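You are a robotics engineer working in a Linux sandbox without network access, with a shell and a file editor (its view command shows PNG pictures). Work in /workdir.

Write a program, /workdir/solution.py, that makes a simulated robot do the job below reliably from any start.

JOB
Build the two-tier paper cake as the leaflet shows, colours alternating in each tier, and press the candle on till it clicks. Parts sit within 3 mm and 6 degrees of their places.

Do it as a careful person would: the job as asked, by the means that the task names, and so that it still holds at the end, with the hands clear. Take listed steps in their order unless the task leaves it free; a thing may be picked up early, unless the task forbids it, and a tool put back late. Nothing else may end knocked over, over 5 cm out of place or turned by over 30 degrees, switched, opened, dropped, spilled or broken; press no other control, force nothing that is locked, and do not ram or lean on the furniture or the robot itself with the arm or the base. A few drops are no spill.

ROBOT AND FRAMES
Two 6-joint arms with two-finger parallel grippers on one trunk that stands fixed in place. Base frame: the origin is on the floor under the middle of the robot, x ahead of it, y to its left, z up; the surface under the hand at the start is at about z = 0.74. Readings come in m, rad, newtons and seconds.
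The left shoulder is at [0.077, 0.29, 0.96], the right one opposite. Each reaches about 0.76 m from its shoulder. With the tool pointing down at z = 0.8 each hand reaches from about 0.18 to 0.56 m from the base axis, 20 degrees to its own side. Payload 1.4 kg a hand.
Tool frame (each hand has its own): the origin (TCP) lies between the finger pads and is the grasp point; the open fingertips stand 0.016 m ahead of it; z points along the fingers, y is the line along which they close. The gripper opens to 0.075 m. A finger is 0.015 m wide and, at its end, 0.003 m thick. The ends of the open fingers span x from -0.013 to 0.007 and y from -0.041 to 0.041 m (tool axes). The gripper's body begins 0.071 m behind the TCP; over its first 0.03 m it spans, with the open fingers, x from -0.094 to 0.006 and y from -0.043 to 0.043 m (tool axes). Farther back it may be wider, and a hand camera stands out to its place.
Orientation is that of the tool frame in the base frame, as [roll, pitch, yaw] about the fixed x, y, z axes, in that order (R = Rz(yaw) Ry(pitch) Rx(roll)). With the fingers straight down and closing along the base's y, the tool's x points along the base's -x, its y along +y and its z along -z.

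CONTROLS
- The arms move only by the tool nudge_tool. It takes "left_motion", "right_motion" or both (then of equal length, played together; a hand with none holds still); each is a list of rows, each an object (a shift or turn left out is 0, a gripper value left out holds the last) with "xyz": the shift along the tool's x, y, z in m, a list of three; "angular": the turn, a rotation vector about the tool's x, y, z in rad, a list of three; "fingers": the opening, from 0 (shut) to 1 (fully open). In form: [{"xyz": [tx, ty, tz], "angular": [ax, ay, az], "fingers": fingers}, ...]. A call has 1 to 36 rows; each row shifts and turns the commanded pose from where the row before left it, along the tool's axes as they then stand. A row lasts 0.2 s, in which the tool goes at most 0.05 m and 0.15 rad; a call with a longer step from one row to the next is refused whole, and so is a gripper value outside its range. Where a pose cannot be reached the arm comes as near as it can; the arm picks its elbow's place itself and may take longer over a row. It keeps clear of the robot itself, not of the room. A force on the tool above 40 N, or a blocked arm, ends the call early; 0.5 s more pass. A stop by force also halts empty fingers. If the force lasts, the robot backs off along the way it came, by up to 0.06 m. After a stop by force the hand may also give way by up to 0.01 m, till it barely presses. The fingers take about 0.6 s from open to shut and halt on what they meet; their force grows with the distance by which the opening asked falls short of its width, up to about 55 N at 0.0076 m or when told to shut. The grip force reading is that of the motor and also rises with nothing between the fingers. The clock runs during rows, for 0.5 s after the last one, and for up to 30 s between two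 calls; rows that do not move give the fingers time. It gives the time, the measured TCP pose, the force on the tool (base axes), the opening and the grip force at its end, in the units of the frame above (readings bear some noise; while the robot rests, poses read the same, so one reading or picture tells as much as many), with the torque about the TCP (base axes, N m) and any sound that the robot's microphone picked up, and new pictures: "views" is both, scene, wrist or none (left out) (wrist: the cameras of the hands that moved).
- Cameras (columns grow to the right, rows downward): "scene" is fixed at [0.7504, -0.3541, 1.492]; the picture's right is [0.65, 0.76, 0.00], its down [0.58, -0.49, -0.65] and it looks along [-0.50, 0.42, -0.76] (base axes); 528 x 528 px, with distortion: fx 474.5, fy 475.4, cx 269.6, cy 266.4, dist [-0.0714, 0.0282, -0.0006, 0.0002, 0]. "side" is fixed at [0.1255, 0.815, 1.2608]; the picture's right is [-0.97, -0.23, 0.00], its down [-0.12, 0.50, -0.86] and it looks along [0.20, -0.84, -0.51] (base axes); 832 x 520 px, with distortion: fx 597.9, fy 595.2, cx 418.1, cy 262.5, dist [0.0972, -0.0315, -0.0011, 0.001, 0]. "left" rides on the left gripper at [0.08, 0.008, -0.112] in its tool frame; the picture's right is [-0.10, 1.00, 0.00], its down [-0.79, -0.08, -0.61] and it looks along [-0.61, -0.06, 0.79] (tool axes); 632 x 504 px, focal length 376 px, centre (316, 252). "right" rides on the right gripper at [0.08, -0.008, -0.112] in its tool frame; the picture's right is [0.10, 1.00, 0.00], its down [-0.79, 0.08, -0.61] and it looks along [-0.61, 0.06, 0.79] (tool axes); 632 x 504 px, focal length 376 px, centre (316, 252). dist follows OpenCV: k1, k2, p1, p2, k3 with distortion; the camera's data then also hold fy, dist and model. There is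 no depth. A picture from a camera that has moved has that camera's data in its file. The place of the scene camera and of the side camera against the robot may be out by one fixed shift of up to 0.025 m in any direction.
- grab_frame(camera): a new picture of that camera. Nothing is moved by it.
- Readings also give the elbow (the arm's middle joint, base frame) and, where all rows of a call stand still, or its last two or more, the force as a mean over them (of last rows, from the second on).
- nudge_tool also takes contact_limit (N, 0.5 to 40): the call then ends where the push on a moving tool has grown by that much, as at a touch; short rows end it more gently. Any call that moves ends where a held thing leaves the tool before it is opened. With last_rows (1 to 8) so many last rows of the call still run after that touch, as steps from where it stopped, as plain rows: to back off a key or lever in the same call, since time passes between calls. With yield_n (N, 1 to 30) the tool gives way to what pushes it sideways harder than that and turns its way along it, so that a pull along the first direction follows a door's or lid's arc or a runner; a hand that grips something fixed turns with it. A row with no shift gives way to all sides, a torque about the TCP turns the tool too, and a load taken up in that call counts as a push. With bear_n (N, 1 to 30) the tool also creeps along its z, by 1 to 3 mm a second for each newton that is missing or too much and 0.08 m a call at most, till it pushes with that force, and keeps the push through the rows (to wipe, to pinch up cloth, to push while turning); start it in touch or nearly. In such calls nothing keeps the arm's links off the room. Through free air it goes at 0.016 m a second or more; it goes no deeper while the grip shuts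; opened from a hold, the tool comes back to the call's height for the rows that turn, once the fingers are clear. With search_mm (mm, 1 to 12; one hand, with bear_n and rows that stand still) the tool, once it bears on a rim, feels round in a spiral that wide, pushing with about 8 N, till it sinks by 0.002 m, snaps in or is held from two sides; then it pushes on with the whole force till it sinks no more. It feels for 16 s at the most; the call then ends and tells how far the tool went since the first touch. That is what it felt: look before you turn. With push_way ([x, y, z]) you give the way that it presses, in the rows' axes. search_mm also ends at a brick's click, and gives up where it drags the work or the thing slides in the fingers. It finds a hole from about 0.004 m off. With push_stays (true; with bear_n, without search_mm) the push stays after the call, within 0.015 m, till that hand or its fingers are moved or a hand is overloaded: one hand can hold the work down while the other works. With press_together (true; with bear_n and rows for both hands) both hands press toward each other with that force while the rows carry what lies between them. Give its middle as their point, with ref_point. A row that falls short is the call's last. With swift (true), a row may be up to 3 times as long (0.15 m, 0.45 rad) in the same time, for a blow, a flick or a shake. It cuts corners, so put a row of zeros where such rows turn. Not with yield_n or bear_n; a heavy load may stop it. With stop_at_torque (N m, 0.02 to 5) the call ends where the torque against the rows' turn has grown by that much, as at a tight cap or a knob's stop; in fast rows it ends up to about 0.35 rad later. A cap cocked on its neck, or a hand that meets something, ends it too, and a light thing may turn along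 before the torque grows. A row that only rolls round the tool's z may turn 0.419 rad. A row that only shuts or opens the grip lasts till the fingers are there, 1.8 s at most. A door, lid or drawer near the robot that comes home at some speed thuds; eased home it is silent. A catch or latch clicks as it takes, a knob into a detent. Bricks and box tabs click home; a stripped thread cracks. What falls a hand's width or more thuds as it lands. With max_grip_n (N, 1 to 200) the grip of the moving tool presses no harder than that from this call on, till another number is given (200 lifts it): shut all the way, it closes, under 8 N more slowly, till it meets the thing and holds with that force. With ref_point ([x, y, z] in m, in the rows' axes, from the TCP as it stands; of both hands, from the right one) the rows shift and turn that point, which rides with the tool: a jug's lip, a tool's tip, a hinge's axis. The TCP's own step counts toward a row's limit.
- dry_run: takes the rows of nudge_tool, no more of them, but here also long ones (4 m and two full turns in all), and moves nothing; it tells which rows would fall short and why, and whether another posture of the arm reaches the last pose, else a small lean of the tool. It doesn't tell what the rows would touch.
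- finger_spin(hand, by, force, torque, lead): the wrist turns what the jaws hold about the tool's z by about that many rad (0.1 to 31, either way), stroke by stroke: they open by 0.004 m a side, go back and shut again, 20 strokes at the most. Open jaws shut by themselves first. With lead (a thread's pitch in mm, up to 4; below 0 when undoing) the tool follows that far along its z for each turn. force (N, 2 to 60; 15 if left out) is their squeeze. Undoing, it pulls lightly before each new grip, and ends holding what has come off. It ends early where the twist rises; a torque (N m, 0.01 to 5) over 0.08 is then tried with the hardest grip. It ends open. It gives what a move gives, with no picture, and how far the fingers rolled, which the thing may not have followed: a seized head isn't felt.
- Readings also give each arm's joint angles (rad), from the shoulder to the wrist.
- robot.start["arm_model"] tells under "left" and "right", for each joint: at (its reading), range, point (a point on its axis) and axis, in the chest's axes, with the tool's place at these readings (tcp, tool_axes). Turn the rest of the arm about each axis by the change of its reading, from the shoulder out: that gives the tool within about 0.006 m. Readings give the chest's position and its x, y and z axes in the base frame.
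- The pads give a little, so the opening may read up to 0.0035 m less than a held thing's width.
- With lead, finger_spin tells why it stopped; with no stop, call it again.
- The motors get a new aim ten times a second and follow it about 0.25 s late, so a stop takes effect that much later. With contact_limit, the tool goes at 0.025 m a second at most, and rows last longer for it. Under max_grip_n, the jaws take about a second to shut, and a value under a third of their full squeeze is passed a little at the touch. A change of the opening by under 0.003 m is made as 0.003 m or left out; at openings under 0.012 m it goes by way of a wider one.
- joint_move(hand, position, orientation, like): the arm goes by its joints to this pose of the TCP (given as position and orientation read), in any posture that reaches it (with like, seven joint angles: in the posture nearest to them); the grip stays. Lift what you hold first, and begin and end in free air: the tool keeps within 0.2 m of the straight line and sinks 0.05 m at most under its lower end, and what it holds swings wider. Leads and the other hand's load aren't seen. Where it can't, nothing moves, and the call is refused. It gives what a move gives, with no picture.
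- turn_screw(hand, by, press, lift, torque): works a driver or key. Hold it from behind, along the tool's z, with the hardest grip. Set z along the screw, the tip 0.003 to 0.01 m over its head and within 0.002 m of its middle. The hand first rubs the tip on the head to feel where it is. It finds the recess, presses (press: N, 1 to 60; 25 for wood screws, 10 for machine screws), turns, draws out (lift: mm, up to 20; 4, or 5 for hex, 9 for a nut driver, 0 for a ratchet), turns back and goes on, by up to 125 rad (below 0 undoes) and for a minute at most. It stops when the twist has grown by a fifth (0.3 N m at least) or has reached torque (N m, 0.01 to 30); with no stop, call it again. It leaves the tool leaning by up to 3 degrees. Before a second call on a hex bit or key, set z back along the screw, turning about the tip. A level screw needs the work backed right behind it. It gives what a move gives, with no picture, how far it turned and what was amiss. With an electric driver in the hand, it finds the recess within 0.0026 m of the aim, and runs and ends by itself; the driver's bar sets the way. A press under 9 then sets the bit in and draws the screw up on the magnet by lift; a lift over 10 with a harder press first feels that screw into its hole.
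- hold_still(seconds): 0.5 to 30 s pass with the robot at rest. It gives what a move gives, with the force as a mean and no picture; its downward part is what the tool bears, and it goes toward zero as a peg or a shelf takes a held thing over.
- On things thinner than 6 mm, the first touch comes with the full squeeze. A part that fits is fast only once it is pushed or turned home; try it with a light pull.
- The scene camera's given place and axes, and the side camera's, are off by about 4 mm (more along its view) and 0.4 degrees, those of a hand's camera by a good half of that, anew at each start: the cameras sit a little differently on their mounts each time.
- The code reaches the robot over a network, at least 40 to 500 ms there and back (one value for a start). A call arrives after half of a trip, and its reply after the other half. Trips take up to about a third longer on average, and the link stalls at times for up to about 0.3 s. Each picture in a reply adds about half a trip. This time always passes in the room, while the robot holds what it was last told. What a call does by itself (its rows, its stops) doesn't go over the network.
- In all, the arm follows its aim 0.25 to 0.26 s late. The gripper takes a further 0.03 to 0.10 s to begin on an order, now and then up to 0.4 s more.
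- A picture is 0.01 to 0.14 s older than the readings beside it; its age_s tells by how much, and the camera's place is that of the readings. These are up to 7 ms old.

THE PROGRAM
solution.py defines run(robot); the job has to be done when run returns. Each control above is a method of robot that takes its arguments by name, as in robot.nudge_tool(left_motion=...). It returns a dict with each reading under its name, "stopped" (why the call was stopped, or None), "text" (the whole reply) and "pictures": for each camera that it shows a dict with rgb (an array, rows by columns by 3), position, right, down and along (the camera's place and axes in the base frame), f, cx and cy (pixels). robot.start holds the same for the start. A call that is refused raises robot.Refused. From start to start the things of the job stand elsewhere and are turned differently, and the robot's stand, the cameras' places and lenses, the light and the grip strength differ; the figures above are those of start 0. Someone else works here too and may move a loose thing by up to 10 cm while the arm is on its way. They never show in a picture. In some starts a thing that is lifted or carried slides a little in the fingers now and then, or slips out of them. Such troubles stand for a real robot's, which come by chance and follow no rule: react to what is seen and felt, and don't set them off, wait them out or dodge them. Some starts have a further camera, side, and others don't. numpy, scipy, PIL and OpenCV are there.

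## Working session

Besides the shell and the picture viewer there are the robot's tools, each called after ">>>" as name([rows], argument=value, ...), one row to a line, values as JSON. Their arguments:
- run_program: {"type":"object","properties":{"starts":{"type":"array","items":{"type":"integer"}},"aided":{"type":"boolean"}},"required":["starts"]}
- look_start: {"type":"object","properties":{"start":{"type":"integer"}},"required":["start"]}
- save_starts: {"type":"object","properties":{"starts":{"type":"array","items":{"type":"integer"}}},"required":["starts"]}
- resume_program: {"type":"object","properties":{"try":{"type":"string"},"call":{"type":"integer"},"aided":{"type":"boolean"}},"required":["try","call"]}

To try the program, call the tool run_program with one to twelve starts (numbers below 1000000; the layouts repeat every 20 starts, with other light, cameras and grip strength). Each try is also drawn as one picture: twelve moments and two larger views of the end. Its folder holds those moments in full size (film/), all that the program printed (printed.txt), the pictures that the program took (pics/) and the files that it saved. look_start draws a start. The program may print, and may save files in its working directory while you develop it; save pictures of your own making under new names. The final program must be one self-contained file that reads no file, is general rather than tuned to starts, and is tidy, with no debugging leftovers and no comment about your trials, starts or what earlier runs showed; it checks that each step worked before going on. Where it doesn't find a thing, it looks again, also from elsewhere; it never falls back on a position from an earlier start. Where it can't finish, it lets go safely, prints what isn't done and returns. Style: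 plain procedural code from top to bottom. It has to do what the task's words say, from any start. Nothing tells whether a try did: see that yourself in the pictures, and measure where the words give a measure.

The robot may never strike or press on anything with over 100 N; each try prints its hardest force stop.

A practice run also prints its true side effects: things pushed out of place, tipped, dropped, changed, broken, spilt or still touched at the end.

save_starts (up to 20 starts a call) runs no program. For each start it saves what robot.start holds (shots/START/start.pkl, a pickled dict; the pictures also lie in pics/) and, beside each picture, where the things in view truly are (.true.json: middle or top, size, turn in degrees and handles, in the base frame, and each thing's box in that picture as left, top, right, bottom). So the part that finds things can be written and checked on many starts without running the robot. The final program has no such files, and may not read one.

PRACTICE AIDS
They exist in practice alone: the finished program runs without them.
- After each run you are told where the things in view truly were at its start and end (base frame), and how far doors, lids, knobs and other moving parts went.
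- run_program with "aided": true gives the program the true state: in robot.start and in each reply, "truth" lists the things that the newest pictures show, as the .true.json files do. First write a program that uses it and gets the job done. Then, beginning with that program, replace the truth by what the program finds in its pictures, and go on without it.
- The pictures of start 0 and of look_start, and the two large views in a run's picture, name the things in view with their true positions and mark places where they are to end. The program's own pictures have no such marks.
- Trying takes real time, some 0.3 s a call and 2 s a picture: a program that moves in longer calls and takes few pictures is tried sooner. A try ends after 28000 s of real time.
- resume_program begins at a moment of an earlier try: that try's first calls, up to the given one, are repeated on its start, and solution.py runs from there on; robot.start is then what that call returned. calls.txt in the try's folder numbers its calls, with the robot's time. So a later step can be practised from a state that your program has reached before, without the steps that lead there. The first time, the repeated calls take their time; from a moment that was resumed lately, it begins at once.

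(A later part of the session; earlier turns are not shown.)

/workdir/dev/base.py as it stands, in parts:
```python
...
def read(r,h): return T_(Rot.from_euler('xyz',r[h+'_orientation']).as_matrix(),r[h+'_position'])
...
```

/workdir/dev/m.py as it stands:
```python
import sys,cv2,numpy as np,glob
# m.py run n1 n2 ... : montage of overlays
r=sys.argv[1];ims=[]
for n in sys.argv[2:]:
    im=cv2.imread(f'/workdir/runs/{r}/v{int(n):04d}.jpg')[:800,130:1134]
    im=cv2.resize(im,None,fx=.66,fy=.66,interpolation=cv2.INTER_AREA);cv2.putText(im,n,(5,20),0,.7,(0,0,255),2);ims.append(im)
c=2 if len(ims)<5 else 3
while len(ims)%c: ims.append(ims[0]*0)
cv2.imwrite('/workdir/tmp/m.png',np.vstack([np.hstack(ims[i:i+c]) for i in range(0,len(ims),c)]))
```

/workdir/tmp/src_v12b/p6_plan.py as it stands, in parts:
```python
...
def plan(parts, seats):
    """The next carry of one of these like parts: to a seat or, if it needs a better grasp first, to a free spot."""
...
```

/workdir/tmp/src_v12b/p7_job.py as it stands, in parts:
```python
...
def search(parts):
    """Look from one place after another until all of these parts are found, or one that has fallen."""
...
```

>>> run_program(starts=[385,386,392,402,407,411,414,418], aided=true)

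```text
start 385: the program ran to its end; ended at 1929 s after 722 calls; force stops 0; side effects: none; picture: runs/046_start385/film.png
truly, at the start (base frame, m): gold cake drum middle [0.384, 0.175, 0.804], turned -17.0 degrees; large pink cake wedge middle [0.298, 0.342, 0.772], turned 2.0 degrees; large brown cake wedge middle [0.298, 0.422, 0.772], turned -178.0 degrees; large pink cake wedge middle [0.393, 0.426, 0.772], turned 2.0 degrees; large brown cake wedge middle [0.292, 0.502, 0.772], turned 2.0 degrees; large pink cake wedge middle [0.393, 0.506, 0.772], turned -178.0 degrees; large brown cake wedge middle [0.399, 0.346, 0.772], turned -178.0 degrees; large pink cake wedge middle [0.494, 0.35, 0.772], turned 2.0 degrees; large brown cake wedge middle [0.494, 0.43, 0.772], turned -178.0 degrees; small tier board middle [0.5, -0.133, 0.778], turned -11.0 degrees; small yellow cake wedge middle [0.309, 0.002, 0.768], turned 11.0 degrees; small white cake wedge middle [0.312, -0.078, 0.768], turned -5.0 degrees; small yellow cake wedge middle [0.379, 0.005, 0.768], turned -9.0 degrees; small white cake wedge middle [0.315, -0.158, 0.768], turned 8.0 degrees; small yellow cake wedge middle [0.385, -0.156, 0.768], turned 14.0 degrees; small white cake wedge middle [0.382, -0.075, 0.768], turned -2.0 degrees
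truly, at the end (base frame, m): gold cake drum middle [0.384, 0.175, 0.804], turned -17.0 degrees; large pink cake wedge middle [0.386, 0.126, 0.784], turned -87.0 degrees; large brown cake wedge middle [0.416, 0.212, 0.784], turned 48.0 degrees; large pink cake wedge middle [0.433, 0.177, 0.784], turned 3.0 degrees; large brown cake wedge middle [0.581, 0.324, 0.776], turned -88.0 degrees; large pink cake wedge middle [0.334, 0.173, 0.784], turned -178.0 degrees; large brown cake wedge middle [0.346, 0.21, 0.784], turned 138.0 degrees; large pink cake wedge middle [0.381, 0.224, 0.784], turned 93.0 degrees; large brown cake wedge middle [0.349, 0.138, 0.784], turned -132.0 degrees; small tier board middle [0.5, -0.133, 0.778], turned -11.0 degrees; small yellow cake wedge middle [0.309, 0.002, 0.768], turned 11.0 degrees; small white cake wedge middle [0.312, -0.078, 0.768], turned -5.0 degrees; small yellow cake wedge middle [0.379, 0.005, 0.768], turned -9.0 degrees; small white cake wedge middle [0.315, -0.158, 0.768], turned 8.0 degrees; small yellow cake wedge middle [0.385, -0.156, 0.768], turned 14.0 degrees; small white cake wedge middle [0.382, -0.075, 0.768], turned -2.0 degrees
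tossed pink
tossed brown
Not done, as the brown part could not be set in its place. Not on the cake: brown, board, yellow, yellow, yellow, white, white, white, candle.
calls 722 cpu 370 MB 294

start 386: the program ran to its end; ended at 640 s after 248 calls; force stops 0; side effects: none; picture: runs/046_start386/film.png
truly, at the start (base frame, m): gold cake drum middle [0.441, 0.109, 0.804], turned -107.0 degrees; large pink cake wedge middle [0.373, 0.281, 0.772], turned -1.0 degrees; large brown cake wedge middle [0.377, 0.361, 0.772], turned 179.0 degrees; large pink cake wedge middle [0.472, 0.36, 0.772], turned -1.0 degrees; large brown cake wedge middle [0.375, 0.441, 0.772], turned -1.0 degrees; large pink cake wedge middle [0.476, 0.44, 0.772], turned 179.0 degrees; large brown cake wedge middle [0.475, 0.28, 0.772], turned 179.0 degrees; large pink cake wedge middle [0.569, 0.279, 0.772], turned -1.0 degrees; large brown cake wedge middle [0.573, 0.359, 0.772], turned 179.0 degrees; small tier board middle [0.536, -0.188, 0.778], turned -91.0 degrees; small yellow cake wedge middle [0.367, -0.059, 0.768], turned 8.0 degrees; small white cake wedge middle [0.366, -0.138, 0.768], turned -8.0 degrees; small yellow cake wedge middle [0.437, -0.059, 0.768], turned -12.0 degrees; small white cake wedge middle [0.365, -0.219, 0.768], turned 5.0 degrees; small yellow cake wedge middle [0.435, -0.254, 0.768], turned -80.0 degrees; small white cake wedge middle [0.436, -0.139, 0.768], turned -5.0 degrees
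truly, at the end (base frame, m): gold cake drum middle [0.441, 0.109, 0.804], turned -107.0 degrees; large pink cake wedge middle [0.392, 0.109, 0.784], turned 180.0 degrees; large brown cake wedge middle [0.377, 0.361, 0.772], turned 179.0 degrees; large pink cake wedge middle [0.49, 0.108, 0.784], turned 0.0 degrees; large brown cake wedge middle [0.375, 0.441, 0.772], turned -1.0 degrees; large pink cake wedge middle [0.442, 0.158, 0.784], turned 94.0 degrees; large brown cake wedge middle [0.475, 0.28, 0.772], turned 179.0 degrees; large pink cake wedge middle [0.638, 0.278, 0.782], turned 2.0 degrees; large brown cake wedge middle [0.47, 0.371, 0.772], turned -91.0 degrees; small tier board middle [0.536, -0.188, 0.778], turned -91.0 degrees; small yellow cake wedge middle [0.367, -0.059, 0.768], turned 8.0 degrees; small white cake wedge middle [0.366, -0.138, 0.768], turned -8.0 degrees; small yellow cake wedge middle [0.437, -0.059, 0.768], turned -12.0 degrees; small white cake wedge middle [0.365, -0.219, 0.768], turned 5.0 degrees; small yellow cake wedge middle [0.435, -0.254, 0.768], turned -80.0 degrees; small white cake wedge middle [0.436, -0.139, 0.768], turned -5.0 degrees
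tossed pink
the pink part slipped out of the fingers
Not done, as the pink part could not be set in its place. Not on the cake: pink, brown, brown, brown, brown, board, yellow, yellow, yellow, white, white, white, candle.
calls 248 cpu 178 MB 285

start 392: the program ran to its end; ended at 1672 s after 772 calls; force stops 0; side effects: none; picture: runs/046_start392/film.png
truly, at the start (base frame, m): gold cake drum middle [0.447, 0.093, 0.804], turned -90.0 degrees; large pink cake wedge middle [0.327, 0.261, 0.772], turned 0.0 degrees; large brown cake wedge middle [0.33, 0.341, 0.772], turned -180.0 degrees; large pink cake wedge middle [0.425, 0.341, 0.772], turned 0.0 degrees; large brown cake wedge middle [0.326, 0.421, 0.772], turned 0.0 degrees; large pink cake wedge middle [0.428, 0.421, 0.772], turned -180.0 degrees; large brown cake wedge middle [0.428, 0.261, 0.772], turned -180.0 degrees; large pink cake wedge middle [0.523, 0.261, 0.772], turned 0.0 degrees; large brown cake wedge middle [0.526, 0.341, 0.772], turned -180.0 degrees; small tier board middle [0.519, -0.245, 0.777], turned -32.0 degrees; small yellow cake wedge middle [0.325, -0.08, 0.768], turned 9.0 degrees; small white cake wedge middle [0.325, -0.159, 0.768], turned -7.0 degrees; small yellow cake wedge middle [0.395, -0.078, 0.768], turned -11.0 degrees; small white cake wedge middle [0.326, -0.24, 0.768], turned 6.0 degrees; small yellow cake wedge middle [0.396, -0.24, 0.768], turned 12.0 degrees; small white cake wedge middle [0.395, -0.159, 0.768], turned -4.0 degrees
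truly, at the end (base frame, m): gold cake drum middle [0.448, 0.093, 0.804], turned -90.0 degrees; large pink cake wedge middle [0.446, 0.044, 0.784], turned -89.0 degrees; large brown cake wedge middle [0.481, 0.058, 0.784], turned -45.0 degrees; large pink cake wedge middle [0.399, 0.093, 0.784], turned 179.0 degrees; large brown cake wedge middle [0.482, 0.129, 0.784], turned 46.0 degrees; large pink cake wedge middle [0.497, 0.093, 0.784], turned 0.0 degrees; large brown cake wedge middle [0.412, 0.058, 0.784], turned -135.0 degrees; large pink cake wedge middle [0.447, 0.143, 0.784], turned 90.0 degrees; large brown cake wedge middle [0.412, 0.129, 0.784], turned 135.0 degrees; small tier board middle [0.448, 0.094, 0.823], turned 73.0 degrees; small yellow cake wedge middle [0.449, 0.063, 0.824], turned -89.0 degrees; small white cake wedge middle [0.476, 0.078, 0.824], turned -28.0 degrees; small yellow cake wedge middle [0.475, 0.11, 0.824], turned 32.0 degrees; small white cake wedge middle [0.421, 0.077, 0.824], turned -150.0 degrees; small yellow cake wedge middle [0.42, 0.108, 0.824], turned 151.0 degrees; small white cake wedge middle [0.446, 0.126, 0.824], turned 93.0 degrees
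tossed pink
tossed brown
tossed white
The cake is built and the candle is on.
calls 772 cpu 186 MB 305

start 402: the program ran to its end; ended at 1474 s after 696 calls; force stops 0; side effects: none; picture: runs/046_start402/film.png
truly, at the start (base frame, m): gold cake drum middle [0.493, 0.075, 0.804], turned -92.0 degrees; large pink cake wedge middle [0.379, 0.247, 0.772], turned -2.0 degrees; large brown cake wedge middle [0.385, 0.327, 0.772], turned 178.0 degrees; large pink cake wedge middle [0.479, 0.323, 0.772], turned -2.0 degrees; large brown cake wedge middle [0.384, 0.407, 0.772], turned -2.0 degrees; large pink cake wedge middle [0.485, 0.403, 0.772], turned 178.0 degrees; large brown cake wedge middle [0.48, 0.243, 0.772], turned 178.0 degrees; large pink cake wedge middle [0.575, 0.24, 0.772], turned -2.0 degrees; large brown cake wedge middle [0.581, 0.32, 0.772], turned 178.0 degrees; small tier board middle [0.557, -0.248, 0.778], turned -78.0 degrees; small yellow cake wedge middle [0.364, -0.093, 0.768], turned 7.0 degrees; small white cake wedge middle [0.362, -0.173, 0.768], turned -9.0 degrees; small yellow cake wedge middle [0.434, -0.095, 0.768], turned -13.0 degrees; small white cake wedge middle [0.359, -0.253, 0.768], turned 4.0 degrees; small yellow cake wedge middle [0.429, -0.256, 0.768], turned 10.0 degrees; small white cake wedge middle [0.432, -0.175, 0.768], turned -6.0 degrees
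truly, at the end (base frame, m): gold cake drum middle [0.493, 0.075, 0.804], turned -92.0 degrees; large pink cake wedge middle [0.495, 0.124, 0.784], turned 87.0 degrees; large brown cake wedge middle [0.529, 0.108, 0.784], turned 43.0 degrees; large pink cake wedge middle [0.444, 0.077, 0.784], turned 178.0 degrees; large brown cake wedge middle [0.526, 0.038, 0.784], turned -48.0 degrees; large pink cake wedge middle [0.49, 0.026, 0.784], turned -93.0 degrees; large brown cake wedge middle [0.46, 0.112, 0.784], turned 132.0 degrees; large pink cake wedge middle [0.542, 0.072, 0.784], turned -2.0 degrees; large brown cake wedge middle [0.455, 0.041, 0.784], turned -138.0 degrees; small tier board middle [0.493, 0.076, 0.823], turned -2.0 degrees; small yellow cake wedge middle [0.466, 0.093, 0.824], turned 147.0 degrees; small white cake wedge middle [0.494, 0.106, 0.824], turned 87.0 degrees; small yellow cake wedge middle [0.52, 0.09, 0.824], turned 27.0 degrees; small white cake wedge middle [0.465, 0.061, 0.824], turned -153.0 degrees; small yellow cake wedge middle [0.49, 0.044, 0.824], turned -93.0 degrees; small white cake wedge middle [0.518, 0.058, 0.824], turned -31.0 degrees
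tossed pink
tossed brown
tossed yellow
The cake is built and the candle is on.
calls 696 cpu 116 MB 216

start 407: the program ran to its end; ended at 1743 s after 738 calls; force stops 0; side effects: none; picture: runs/046_start407/film.png
truly, at the start (base frame, m): gold cake drum middle [0.44, 0.098, 0.804], turned 179.0 degrees; large pink cake wedge middle [0.323, 0.292, 0.772], turned 0.0 degrees; large brown cake wedge middle [0.327, 0.372, 0.772], turned 180.0 degrees; large pink cake wedge middle [0.421, 0.371, 0.772], turned 0.0 degrees; large brown cake wedge middle [0.324, 0.452, 0.772], turned 0.0 degrees; large pink cake wedge middle [0.425, 0.451, 0.772], turned 180.0 degrees; large brown cake wedge middle [0.424, 0.291, 0.772], turned 180.0 degrees; large pink cake wedge middle [0.519, 0.291, 0.772], turned 0.0 degrees; large brown cake wedge middle [0.522, 0.371, 0.772], turned 180.0 degrees; small tier board middle [0.487, -0.177, 0.778], turned -90.0 degrees; small yellow cake wedge middle [0.317, -0.048, 0.768], turned 9.0 degrees; small white cake wedge middle [0.317, -0.128, 0.768], turned -7.0 degrees; small yellow cake wedge middle [0.387, -0.048, 0.768], turned -11.0 degrees; small white cake wedge middle [0.316, -0.208, 0.768], turned 6.0 degrees; small yellow cake wedge middle [0.386, -0.209, 0.768], turned 12.0 degrees; small white cake wedge middle [0.387, -0.128, 0.768], turned -4.0 degrees
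truly, at the end (base frame, m): gold cake drum middle [0.44, 0.098, 0.804], turned 179.0 degrees; large pink cake wedge middle [0.438, 0.049, 0.784], turned -90.0 degrees; large brown cake wedge middle [0.474, 0.133, 0.784], turned 45.0 degrees; large pink cake wedge middle [0.49, 0.098, 0.784], turned 0.0 degrees; large brown cake wedge middle [0.404, 0.063, 0.784], turned -135.0 degrees; large pink cake wedge middle [0.39, 0.098, 0.784], turned -180.0 degrees; large brown cake wedge middle [0.475, 0.064, 0.784], turned -46.0 degrees; large pink cake wedge middle [0.44, 0.147, 0.784], turned 90.0 degrees; large brown cake wedge middle [0.406, 0.133, 0.784], turned 135.0 degrees; small tier board middle [0.44, 0.099, 0.823], turned -45.0 degrees; small yellow cake wedge middle [0.413, 0.115, 0.824], turned 148.0 degrees; small white cake wedge middle [0.44, 0.13, 0.824], turned 88.0 degrees; small yellow cake wedge middle [0.468, 0.113, 0.824], turned 29.0 degrees; small white cake wedge middle [0.412, 0.083, 0.824], turned -151.0 degrees; small yellow cake wedge middle [0.437, 0.067, 0.824], turned -91.0 degrees; small white cake wedge middle [0.465, 0.081, 0.824], turned -32.0 degrees
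tossed pink
tossed brown
tossed white
The cake is built and the candle is on.
calls 738 cpu 173 MB 288

start 411: the program ran to its end; ended at 1974 s after 969 calls; force stops 0; side effects: none; picture: runs/046_start411/film.png
truly, at the start (base frame, m): gold cake drum middle [0.326, 0.06, 0.804], turned -88.0 degrees; large pink cake wedge middle [0.2, 0.223, 0.772], turned 2.0 degrees; large brown cake wedge middle [0.2, 0.303, 0.772], turned -178.0 degrees; large pink cake wedge middle [0.294, 0.307, 0.772], turned 2.0 degrees; large brown cake wedge middle [0.193, 0.382, 0.772], turned 2.0 degrees; large pink cake wedge middle [0.294, 0.387, 0.772], turned -178.0 degrees; large brown cake wedge middle [0.301, 0.227, 0.772], turned -178.0 degrees; large pink cake wedge middle [0.396, 0.231, 0.772], turned 2.0 degrees; large brown cake wedge middle [0.396, 0.311, 0.772], turned -178.0 degrees; small tier board middle [0.387, -0.238, 0.778], turned -88.0 degrees; small yellow cake wedge middle [0.211, -0.118, 0.768], turned 11.0 degrees; small white cake wedge middle [0.214, -0.197, 0.768], turned -5.0 degrees; small yellow cake wedge middle [0.281, -0.114, 0.768], turned -9.0 degrees; small white cake wedge middle [0.217, -0.277, 0.768], turned 8.0 degrees; small yellow cake wedge middle [0.287, -0.275, 0.768], turned 14.0 degrees; small white cake wedge middle [0.284, -0.194, 0.768], turned -2.0 degrees
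truly, at the end (base frame, m): gold cake drum middle [0.326, 0.06, 0.804], turned -88.0 degrees; large pink cake wedge middle [0.325, 0.109, 0.784], turned 91.0 degrees; large brown cake wedge middle [0.36, 0.095, 0.784], turned 46.0 degrees; large pink cake wedge middle [0.375, 0.06, 0.784], turned 1.0 degrees; large brown cake wedge middle [0.361, 0.025, 0.784], turned -44.0 degrees; large pink cake wedge middle [0.278, 0.059, 0.784], turned -179.0 degrees; large brown cake wedge middle [0.292, 0.024, 0.784], turned -134.0 degrees; large pink cake wedge middle [0.327, 0.01, 0.784], turned -89.0 degrees; large brown cake wedge middle [0.291, 0.095, 0.784], turned 136.0 degrees; small tier board middle [0.327, 0.059, 0.823], turned -147.0 degrees; small yellow cake wedge middle [0.327, 0.028, 0.824], turned -89.0 degrees; small white cake wedge middle [0.299, 0.044, 0.824], turned -149.0 degrees; small yellow cake wedge middle [0.355, 0.075, 0.824], turned 30.0 degrees; small white cake wedge middle [0.354, 0.045, 0.824], turned -30.0 degrees; small yellow cake wedge middle [0.299, 0.075, 0.824], turned 151.0 degrees; small white cake wedge middle [0.327, 0.091, 0.824], turned 90.0 degrees
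tossed pink
the pink part slipped out of the fingers
tossed brown
tossed yellow
The cake is built and the candle is on.
calls 969 cpu 252 MB 311

start 414: the program ran to its end; ended at 1700 s after 850 calls; force stops 0; side effects: none; picture: runs/046_start414/film.png
truly, at the start (base frame, m): gold cake drum middle [0.505, 0.076, 0.804], turned -90.0 degrees; large pink cake wedge middle [0.386, 0.245, 0.772], turned 0.0 degrees; large brown cake wedge middle [0.39, 0.325, 0.772], turned 180.0 degrees; large pink cake wedge middle [0.485, 0.324, 0.772], turned 0.0 degrees; large brown cake wedge middle [0.387, 0.405, 0.772], turned 0.0 degrees; large pink cake wedge middle [0.488, 0.404, 0.772], turned 180.0 degrees; large brown cake wedge middle [0.488, 0.244, 0.772], turned 180.0 degrees; large pink cake wedge middle [0.582, 0.244, 0.772], turned 0.0 degrees; large brown cake wedge middle [0.586, 0.324, 0.772], turned 180.0 degrees; small tier board middle [0.552, -0.224, 0.778], turned -90.0 degrees; small yellow cake wedge middle [0.381, -0.096, 0.768], turned 9.0 degrees; small white cake wedge middle [0.381, -0.175, 0.768], turned -7.0 degrees; small yellow cake wedge middle [0.451, -0.095, 0.768], turned -11.0 degrees; small white cake wedge middle [0.381, -0.256, 0.768], turned 6.0 degrees; small yellow cake wedge middle [0.451, -0.256, 0.768], turned 12.0 degrees; small white cake wedge middle [0.451, -0.175, 0.768], turned -4.0 degrees
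truly, at the end (base frame, m): gold cake drum middle [0.505, 0.076, 0.804], turned -90.0 degrees; large pink cake wedge middle [0.554, 0.076, 0.784], turned 0.0 degrees; large brown cake wedge middle [0.539, 0.111, 0.784], turned 45.0 degrees; large pink cake wedge middle [0.505, 0.125, 0.784], turned 89.0 degrees; large brown cake wedge middle [0.54, 0.042, 0.784], turned -45.0 degrees; large pink cake wedge middle [0.455, 0.077, 0.784], turned 179.0 degrees; large brown cake wedge middle [0.469, 0.112, 0.784], turned 135.0 degrees; large pink cake wedge middle [0.504, 0.027, 0.784], turned -90.0 degrees; large brown cake wedge middle [0.468, 0.041, 0.784], turned -136.0 degrees; small tier board middle [0.504, 0.077, 0.823], turned -29.0 degrees; small yellow cake wedge middle [0.532, 0.094, 0.824], turned 31.0 degrees; small white cake wedge middle [0.504, 0.108, 0.824], turned 90.0 degrees; small yellow cake wedge middle [0.503, 0.045, 0.824], turned -88.0 degrees; small white cake wedge middle [0.476, 0.061, 0.824], turned -151.0 degrees; small yellow cake wedge middle [0.476, 0.093, 0.824], turned 149.0 degrees; small white cake wedge middle [0.53, 0.06, 0.824], turned -28.0 degrees
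tossed pink
tossed brown
tossed yellow
The cake is built and the candle is on.
calls 850 cpu 184 MB 313

start 418: the program ran to its end; ended at 1685 s after 740 calls; force stops 0; side effects: none; picture: runs/046_start418/film.png
truly, at the start (base frame, m): gold cake drum middle [0.388, 0.094, 0.804], turned -88.0 degrees; large pink cake wedge middle [0.261, 0.256, 0.772], turned 2.0 degrees; large brown cake wedge middle [0.261, 0.336, 0.772], turned -178.0 degrees; large pink cake wedge middle [0.356, 0.34, 0.772], turned 2.0 degrees; large brown cake wedge middle [0.255, 0.416, 0.772], turned 2.0 degrees; large pink cake wedge middle [0.356, 0.421, 0.772], turned -178.0 degrees; large brown cake wedge middle [0.363, 0.261, 0.772], turned -178.0 degrees; large pink cake wedge middle [0.457, 0.265, 0.772], turned 2.0 degrees; large brown cake wedge middle [0.457, 0.345, 0.772], turned -178.0 degrees; small tier board middle [0.449, -0.204, 0.778], turned -88.0 degrees; small yellow cake wedge middle [0.273, -0.084, 0.768], turned 11.0 degrees; small white cake wedge middle [0.276, -0.163, 0.768], turned -5.0 degrees; small yellow cake wedge middle [0.343, -0.08, 0.768], turned -9.0 degrees; small white cake wedge middle [0.279, -0.244, 0.768], turned 8.0 degrees; small yellow cake wedge middle [0.349, -0.241, 0.768], turned 14.0 degrees; small white cake wedge middle [0.346, -0.16, 0.768], turned -2.0 degrees
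truly, at the end (base frame, m): gold cake drum middle [0.388, 0.094, 0.804], turned -88.0 degrees; large pink cake wedge middle [0.386, 0.143, 0.784], turned 92.0 degrees; large brown cake wedge middle [0.355, 0.057, 0.784], turned -133.0 degrees; large pink cake wedge middle [0.437, 0.095, 0.784], turned 2.0 degrees; large brown cake wedge middle [0.421, 0.13, 0.784], turned 47.0 degrees; large pink cake wedge middle [0.338, 0.092, 0.784], turned -178.0 degrees; large brown cake wedge middle [0.424, 0.06, 0.784], turned -43.0 degrees; large pink cake wedge middle [0.39, 0.044, 0.784], turned -88.0 degrees; large brown cake wedge middle [0.351, 0.127, 0.784], turned 138.0 degrees; small tier board middle [0.388, 0.094, 0.823], turned -28.0 degrees; small yellow cake wedge middle [0.36, 0.109, 0.824], turned 149.0 degrees; small white cake wedge middle [0.415, 0.078, 0.824], turned -29.0 degrees; small yellow cake wedge middle [0.415, 0.109, 0.824], turned 30.0 degrees; small white cake wedge middle [0.362, 0.078, 0.824], turned -150.0 degrees; small yellow cake wedge middle [0.389, 0.063, 0.824], turned -89.0 degrees; small white cake wedge middle [0.387, 0.124, 0.824], turned 89.0 degrees
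tossed pink
tossed brown
tossed yellow
The cake is built and the candle is on.
calls 740 cpu 189 MB 313
```

```bash
cd /workdir; for s in 386 385; do echo == $s; grep -E "PLAN|PICK|ROUND|FOUND|UPRIGHT|ASIDE|TOSS|ATTITUDE|!!" runs/046_start$s/trace.txt | tail -n +8 | head -42 | cut -c1-130; done
```

```text
== 386
 121  262.6 PICK True gap 19.2 6.5
 136  287.7 PLAN left pink#4 seat 0 lean 0 spin 75 cost 0.06  cpu 1.0
 146  307.7 PICK True gap 18.8 12.1
 164  337.3 PLAN left pink#1 seat 270 lean 0 spin 105 cost 0.43  cpu 0.5
 179  362.3 PICK True gap 19.0 6.7
 180  362.3 !! nudge_tool stopped in row 12 (left hand): the held thing left the tool; the commanded pose is now the measured one 
 186  380.6 ROUND 1 [607.48 270.77 764.85]
 194  404.2 ATTITUDE score 0.68
 194  404.2 FOUND None [605. 288. 784.] tilt 40 down [ 0.63 -0.07 -0.77] cpu 8.7
 194  404.2 PLAN None  cpu 6.3
 194  404.2 PLAN None  cpu 6.5
 194  404.2 ASIDE left brown cost 0.0 to [437. 419. 745.]
 210  460.8 PICK True gap 19.0 11.7
 220  482.1 ROUND 1 [607.48 270.77 764.85]
 228  504.9 ATTITUDE score 0.67
 228  504.9 FOUND None [604. 289. 781.] tilt 35 down [ 0.58 -0.01 -0.81] cpu 7.8
 228  504.9 PLAN None  cpu 6.1
 228  504.9 PLAN None  cpu 6.0
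 228  504.9 ASIDE None
 230  526.5 PLAN None  cpu 6.1
 230  526.5 PLAN None  cpu 6.0
 230  526.5 ASIDE None
 232  541.3 PLAN None  cpu 6.1
 232  541.3 PLAN None  cpu 5.8
 232  541.3 ASIDE None
 234  555.7 PLAN None  cpu 5.8
 234  555.7 PLAN None  cpu 6.1
 234  555.7 ASIDE None
 236  570.1 PLAN None  cpu 6.2
 236  570.1 PLAN None  cpu 6.2
 236  570.1 ASIDE None
 240  587.6 PLAN None  cpu 6.3
 240  587.6 PLAN None  cpu 6.4
 240  587.6 ASIDE None
 242  602.8 PLAN None  cpu 6.1
 242  602.8 PLAN None  cpu 6.2
 242  602.8 ASIDE None
 244  617.6 PLAN None  cpu 5.9
 244  617.6 PLAN None  cpu 5.8
 244  617.6 ASIDE None
== 385
 104  241.6 PLAN left pink#4 seat 180 lean 0 spin 180 cost 0.02  cpu 1.1
 113  261.4 PICK True gap 19.0 8.4
 126  286.0 PLAN left pink#3 seat 90 lean 0 spin 270 cost 0.04  cpu 0.8
 137  309.5 PICK True gap 19.0 13.4
 159  349.2 UPRIGHT 2 left cost 11.6 tool 7 at [368. 412. 744.]
 173  386.4 UPRIGHTED True gap 68.7
 176  392.1 PLAN left pink#2 seat None lean 0 spin 225 cost 2.06  cpu 7.1
 185  418.8 PICK True gap 18.7 11.3
 195  435.6 PLAN left pink#2 seat 0 lean 0 spin 240 cost 0.05  cpu 0.6
 204  451.6 PICK True gap 19.0 7.3
 220  487.1 PLAN left brown#7 seat 225 lean -9 spin 180 cost 0.33  cpu 2.1
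 229  506.7 PICK True gap 19.0 6.0
 251  546.4 PLAN left brown#8 seat 45 lean 9 spin 0 cost 0.37  cpu 1.4
 262  575.4 TOSS brown 8 [494. 350. 784.] tilt 64
 268  589.6 ROUND 8 [493.72 349.52 764.85]
 276  615.2 ATTITUDE score 0.50
 276  615.2 NOTFOUND None cpu 8.4
 332  744.2 ROUND 8 [493.72 349.52 764.85]
 340  769.6 ATTITUDE score 0.50
 340  769.6 NOTFOUND None cpu 8.8
 340  769.6 ROUND 8 [493.87 349.63 764.85]
 348  800.3 ATTITUDE score 0.56
 348  800.3 NOTFOUND None cpu 8.8
 406  950.1 ROUND 8 [493.72 349.52 764.85]
 414  976.2 ATTITUDE score 0.54
 414  976.2 FOUND None [549. 332. 787.] tilt 120 down [0.86 0.12 0.5 ] cpu 8.2
 415  976.2 PLAN left brown#5 seat 135 lean -9 spin 180 cost 0.36  cpu 1.3
 427 1007.0 PICK True gap 19.0 13.9
 441 1029.5 PLAN left brown#6 seat 45 lean -9 spin 285 cost 0.44  cpu 0.8
 453 1055.0 PICK True gap 18.7 11.6
 469 1088.3 ROUND 8 [493.72 349.52 764.85]
 477 1113.2 ATTITUDE score 0.56
 477 1113.2 NOTFOUND None cpu 8.4
 533 1243.0 ROUND 8 [493.72 349.52 764.85]
 541 1267.6 ATTITUDE score 0.52
 541 1267.6 NOTFOUND None cpu 8.4
 541 1267.6 ROUND 8 [550.18 331.34 787.25]
 549 1297.4 ATTITUDE score 0.62
 549 1297.4 FOUND None [551. 325. 787.] tilt 114 down [0.9  0.12 0.41] cpu 8.8
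 549 1297.4 UPRIGHT 8 left cost 14.8 tool 25 at [417. 419. 787.]
 560 1339.6 UPRIGHTED False gap 68.7
 562 1347.6 ROUND 8 [552.09 325.68 784.59]
```

```bash
cd /workdir && sed -n '/^ 164 /,/^ 186 /p' runs/046_start386/trace.txt | cut -c1-150; python3 dev/m.py 046_start386 166 176 178 186 188 190 && cp tmp/m.png tmp/a.png; python3 dev/m.py 046_start385 268 270 272 274
```

```text
 164  337.3 look left 0:0.81 2:0.74 3:0.82 4:0.81 6:0.78 7:0.84 
 164  337.3 SEATED 2:0.5/0.2 3:0.4/4.0 4:0.5/0.2 misfits []
 164  337.3 PLAN left pink#1 seat 270 lean 0 spin 105 cost 0.43  cpu 0.5
 165  341.7 travel left [566. 287. 853.] [-3.4 -0.4 -8.1 -0.2  1.2 -0.3] q [-0.05  1.05  0.77  1.25  1.56  1.83]
 166  341.7 look left 1:0.79 5:0.74 6:0.80 7:0.83 8:0.78 
 167  344.4 glide z820 [ 0.9 -0.3  2.7  0.1 -0.4  0.2] F [-4.8, 0.1, 0.0] gap 32.9
 168  344.4 look left 1:0.73 5:0.76 6:0.85 7:0.83 8:0.68 
 169  346.5 settle True 1 [-0.2  0.1 -1.7  0.1  0.3 -0.1]
 170  348.4 glide z803 [-0.4 -0.2 -0.9  0.   0.2 -0.1] F [3.3, 0.2, 0.1] gap 32.9
 171  348.4 look left 1:0.76 5:0.75 6:0.84 7:0.83 
 176  356.7 settle True 5 [-0.7 -0.1  0.9 -0.1  0.1  0.1]
 178  359.5 look left 5:0.75 6:0.84 7:0.83 held [-17.4  66.4  59.1] [-142.8  109.3    0.1]
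 179  362.3 glide z823 [-0.2 -0.9  1.2  0.  -0.1 -0.1] F [-3.3, -0.9, -0.8] gap 19.0
 179  362.3 PICK True gap 19.0 6.7
 180  362.3 !! nudge_tool stopped in row 12 (left hand): the held thing left the tool; the commanded pose is now the measured one ['stopped in row 12 
 183  371.6 glide z1007 [-16.1  -1.3   8.5   0.3  -3.8   0. ] F [2.6, 0.2, 0.0] gap 34.0
 184  371.6 look left 5:0.74 7:0.75 8:0.80 
 184  371.6 SEATED 2:0.5/0.2 3:0.4/4.0 4:0.5/0.2 misfits []
 185  380.6 travel left [526. 266. 950.] [ 0.6 -0.3  2.8 -0.1 -0.3  0.3] q [0.08 0.86 0.67 1.31 1.55 0.04]
 186  380.6 look left 0:0.79 4:0.77 8:0.81 [ WARN:0@0.018] global loadsave.cpp:275 findDecoder imread_('/workdir/runs/046_start386/v0176.jpg'): can't open/read file: check file path/integrity
Traceback (most recent call last):
  File "/workdir/dev/m.py", line 5, in <module>
    im=cv2.imread(f'/workdir/runs/{r}/v{int(n):04d}.jpg')[:800,130:1134]
       ~~~~~~~~~~~~~~~~~~~~~~~~~~~~~~~~~~~~~~~~~~~~~~~~~~^^^^^^^^^^^^^^^
TypeError: 'NoneType' object is not subscriptable
```

View /workdir/tmp/m.png

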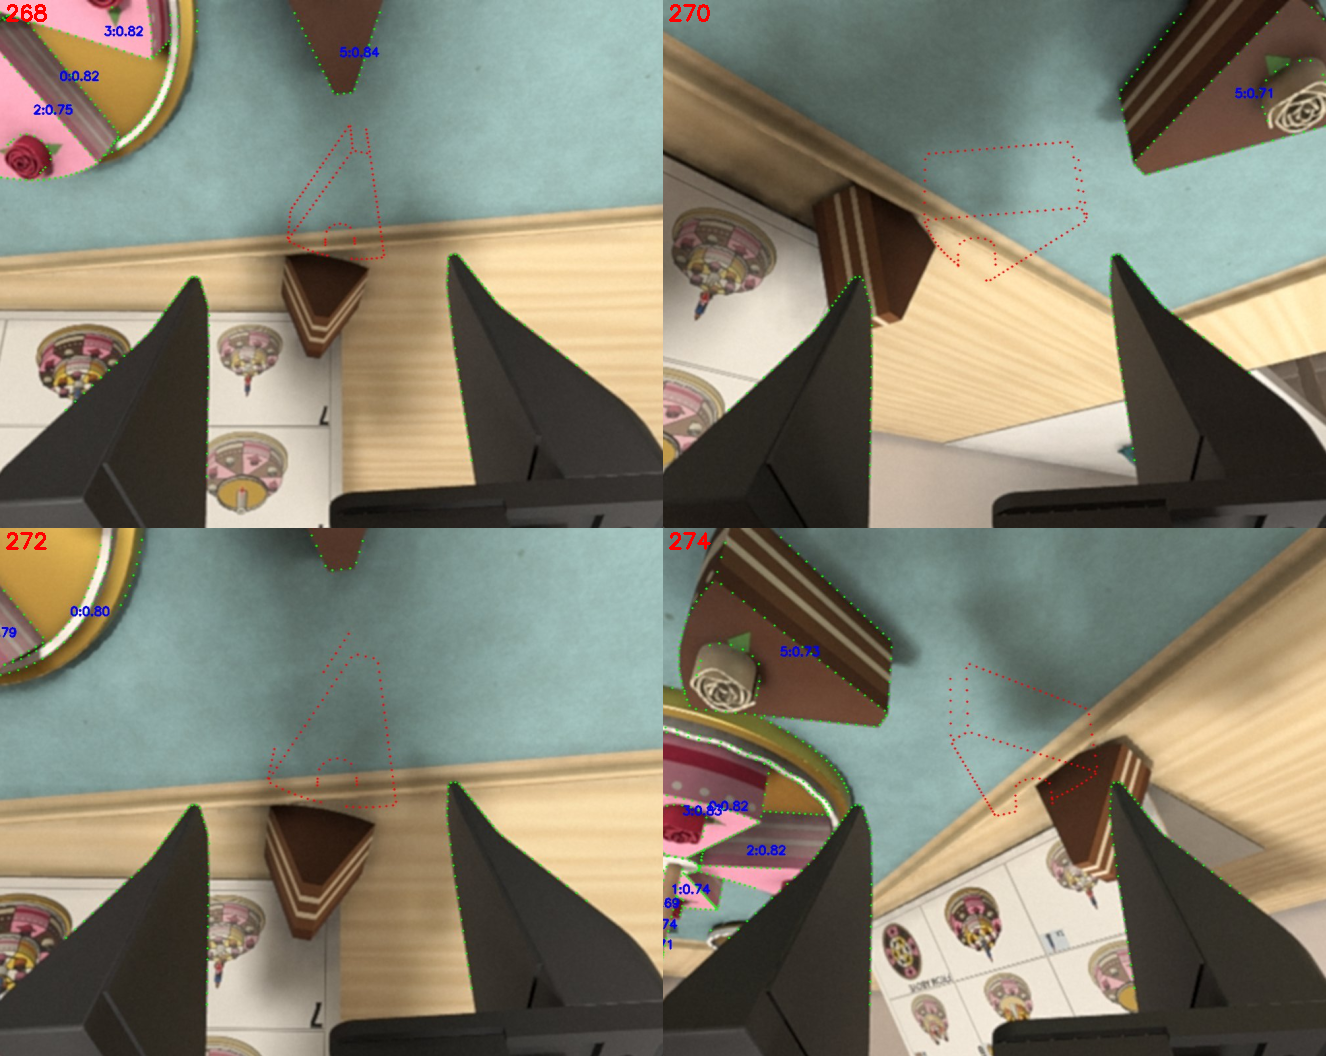

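```bash
cd /workdir && python3 dev/m.py 046_start386 188 190 192 230 232 242
```

```text
(no output)
```

View /workdir/tmp/m.png

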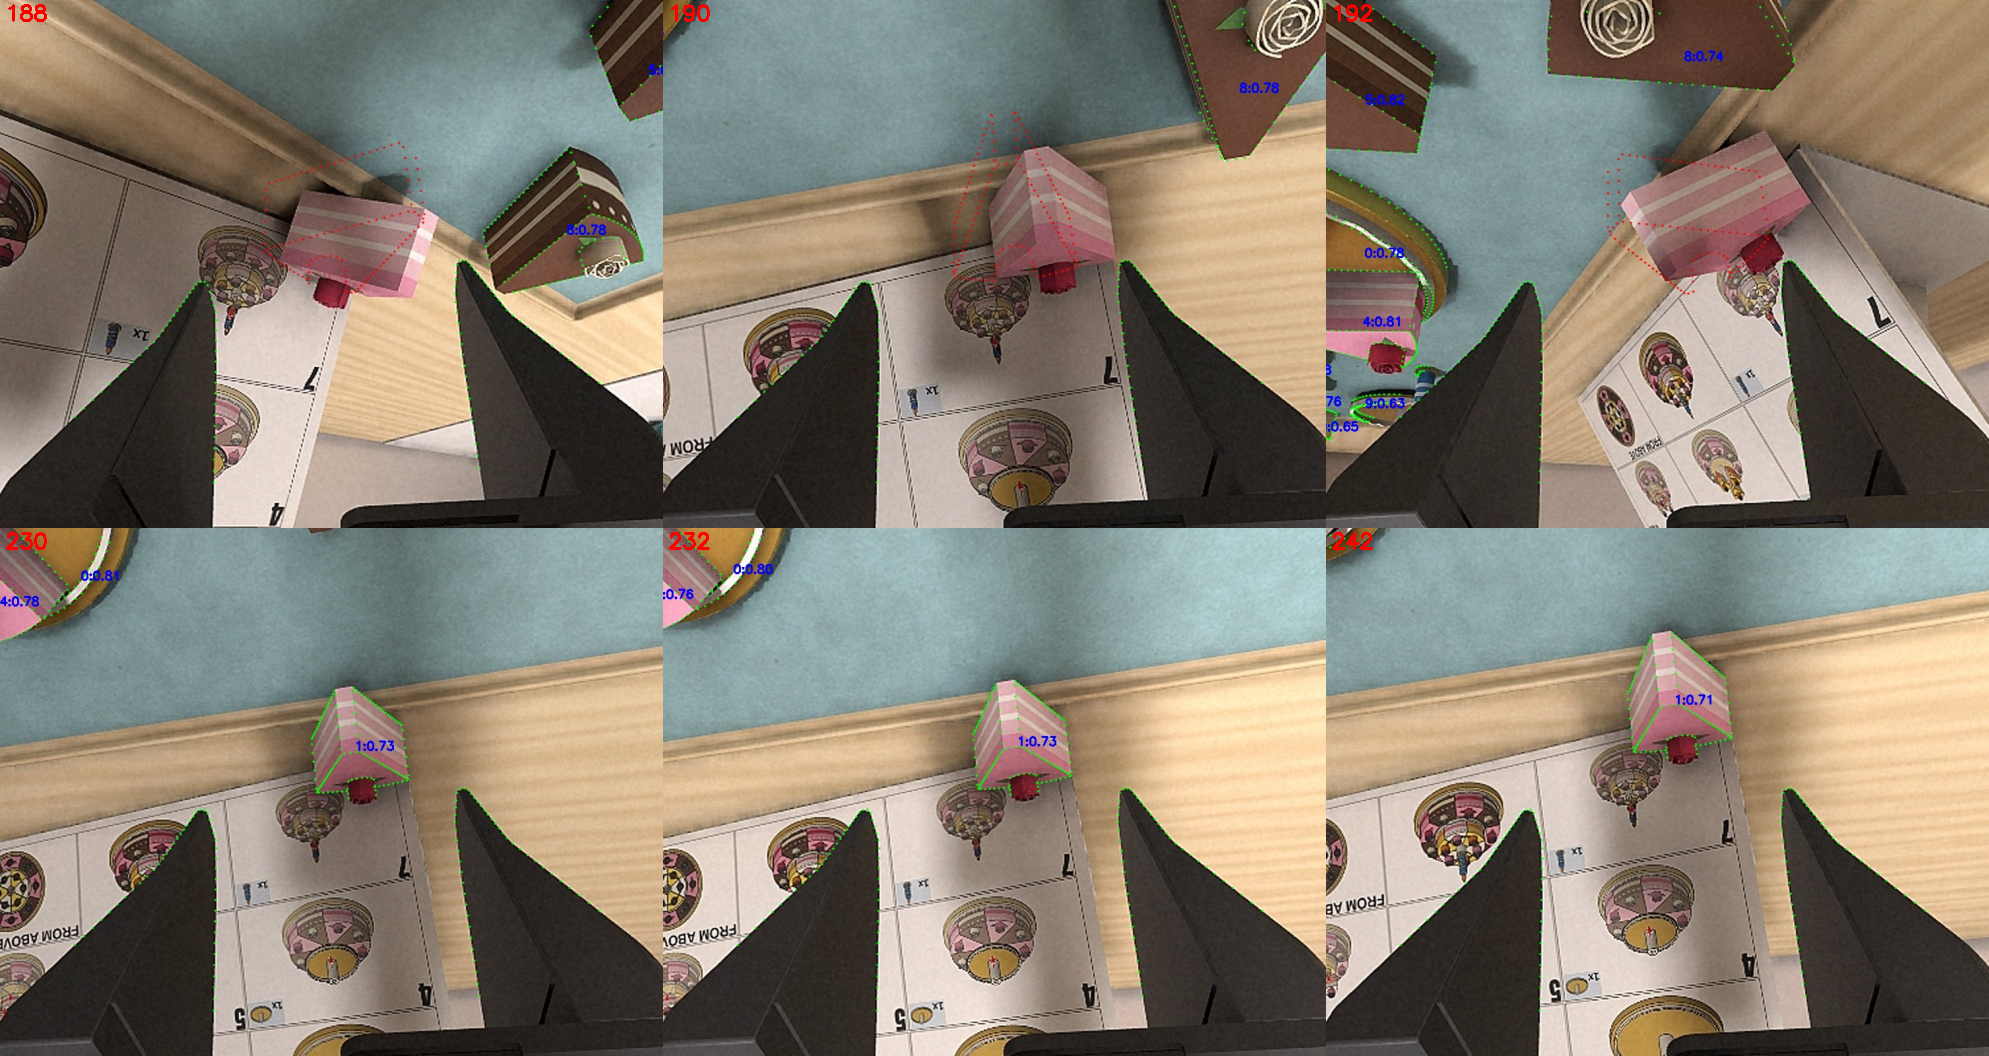

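```bash
cd /workdir && cat dev/t_slips.py; OMP_NUM_THREADS=1 timeout 550 python3 dev/t_slips.py 2>&1 | tail -50 | cut -c1-170
```

```text
import glob,re
n=0
for d in sorted(glob.glob('/workdir/runs/0[2-9]*')):
    try: L=open(d+'/trace.txt').read().split('\n')
    except: continue
    n+=1
    for i,l in enumerate(L):
        if 'held thing left' in l and '!!' in l:
            ks=[j for j,x in enumerate(L[:i]) if ' PLAN ' in x and 'PLAN None' not in x]
            if not ks: continue
            k=ks[-1];plan=L[k].split()
            seq=[x.split()[2] for x in L[k:i] if len(x.split())>2 and x.split()[2] in('PICK','travel','RISE','TOSS','glide','settle')]
            if 'TOSS' in seq: continue
            seq=seq[seq.index('PICK'):] if 'PICK' in seq else ['-']
            print(d[14:17]+'/'+d.split('start')[1],plan[4].split('#')[0],''.join(s[0] for s in seq),end=' | ')
print(n)
023/123 pink P | 023/130 pink P | 023/133 brown - | 026/51 brown P | 031/202 pink - | 031/202 brown P | 032/225 brown P | 032/225 brown - | 032/225 brown - | 032/233 pink
```

```bash
cd /workdir && cat > dev/t_slips2.py <<'EOF'
import glob,re
for d in sorted(glob.glob('/workdir/runs/0[2-9]*')):
    try: L=open(d+'/trace.txt').read().split('\n')
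    except: continue
    for i,l in enumerate(L):
        if 'held thing left' in l and '!!' in l:
            ks=[j for j,x in enumerate(L[:i]) if ' PLAN ' in x and 'PLAN None' not in x]
            if not ks: continue
            k=ks[-1];plan=L[k].split()
            if any('TOSS' in x for x in L[k:i]): continue
            ph='travel' if any(' PICK ' in x for x in L[k:i]) else 'lift'
            if any(' travel ' in x for x in L[k:i][max([j for j,x in enumerate(L[k:i]) if ' PICK ' in x]+[999]):]): ph='later'
            row=re.search(r'row (\d+)',l).group(1)
            z=[int(re.search(r'glide z(\d+)',x).group(1))-50 for x in L[i:i+4] if 'glide z' in x]
            nxt=[x for x in L[i:] if re.search(' (PLAN|ROUND|UPRIGHT) ',x)]
            print(d[14:17]+'/'+d.split('start')[1],plan[4].split('#')[0],ph,'row',row,'z',z[:1],nxt[0].split()[2] if nxt else None,end=' | ')
EOF
python3 dev/t_slips2.py | fold -w 200
```

```text
023/123 pink travel row 7 z [912] PLAN | 023/130 pink travel row 6 z [876] PLAN | 023/133 brown lift row 7 z [825] PLAN | 026/51 brown travel row 6 z [] PLAN | 031/202 pink lift row 7 z [825] PLAN | 0
31/202 brown travel row 9 z [949] PLAN | 032/225 brown travel row 15 z [886] PLAN | 032/225 brown lift row 3 z [824] PLAN | 032/225 brown lift row 7 z [824] PLAN | 032/233 pink travel row 7 z [917] PL
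AN | 033/249 brown lift row 7 z [823] PLAN | 033/252 pink travel row 5 z [892] PLAN | 033/252 brown lift row 7 z [824] PLAN | 033/253 pink travel row 7 z [878] PLAN | 033/254 yellow lift row 7 z [814]
 PLAN | 034/273 brown travel row 10 z [938] PLAN | 034/273 brown lift row 7 z [822] PLAN | 034/273 brown lift row 4 z [774] PLAN | 035/246 brown lift row 1 z [784] PLAN | 035/294 brown travel row 25 z
 [953] PLAN | 035/300 yellow travel row 32 z [933] PLAN | 038/320 brown travel row 5 z [892] None | 041/348 pink travel row 8 z [894] ROUND | 042/365 brown travel row 9 z [896] PLAN | 042/370 brown li
ft row 7 z [824] PLAN | 044/349 pink lift row 7 z [873] PLAN | 044/349 pink lift row 7 z [817] PLAN | 044/349 pink travel row 10 z [944] ROUND | 044/349 pink travel row 9 z [935] PLAN | 044/355 brown 
travel row 7 z [907] PLAN | 044/357 pink travel row 9 z [934] PLAN | 044/357 yellow travel row 6 z [871] ROUND | 044/373 brown lift row 7 z [823] PLAN | 045/380 pink travel row 9 z [783] ROUND | 045/3
80 pink lift row 6 z [773] PLAN | 045/386 brown travel row 15 z [888] ROUND | 046/386 pink travel row 12 z [957] ROUND | 046/411 pink travel row 6 z [819] ROUND | 
```

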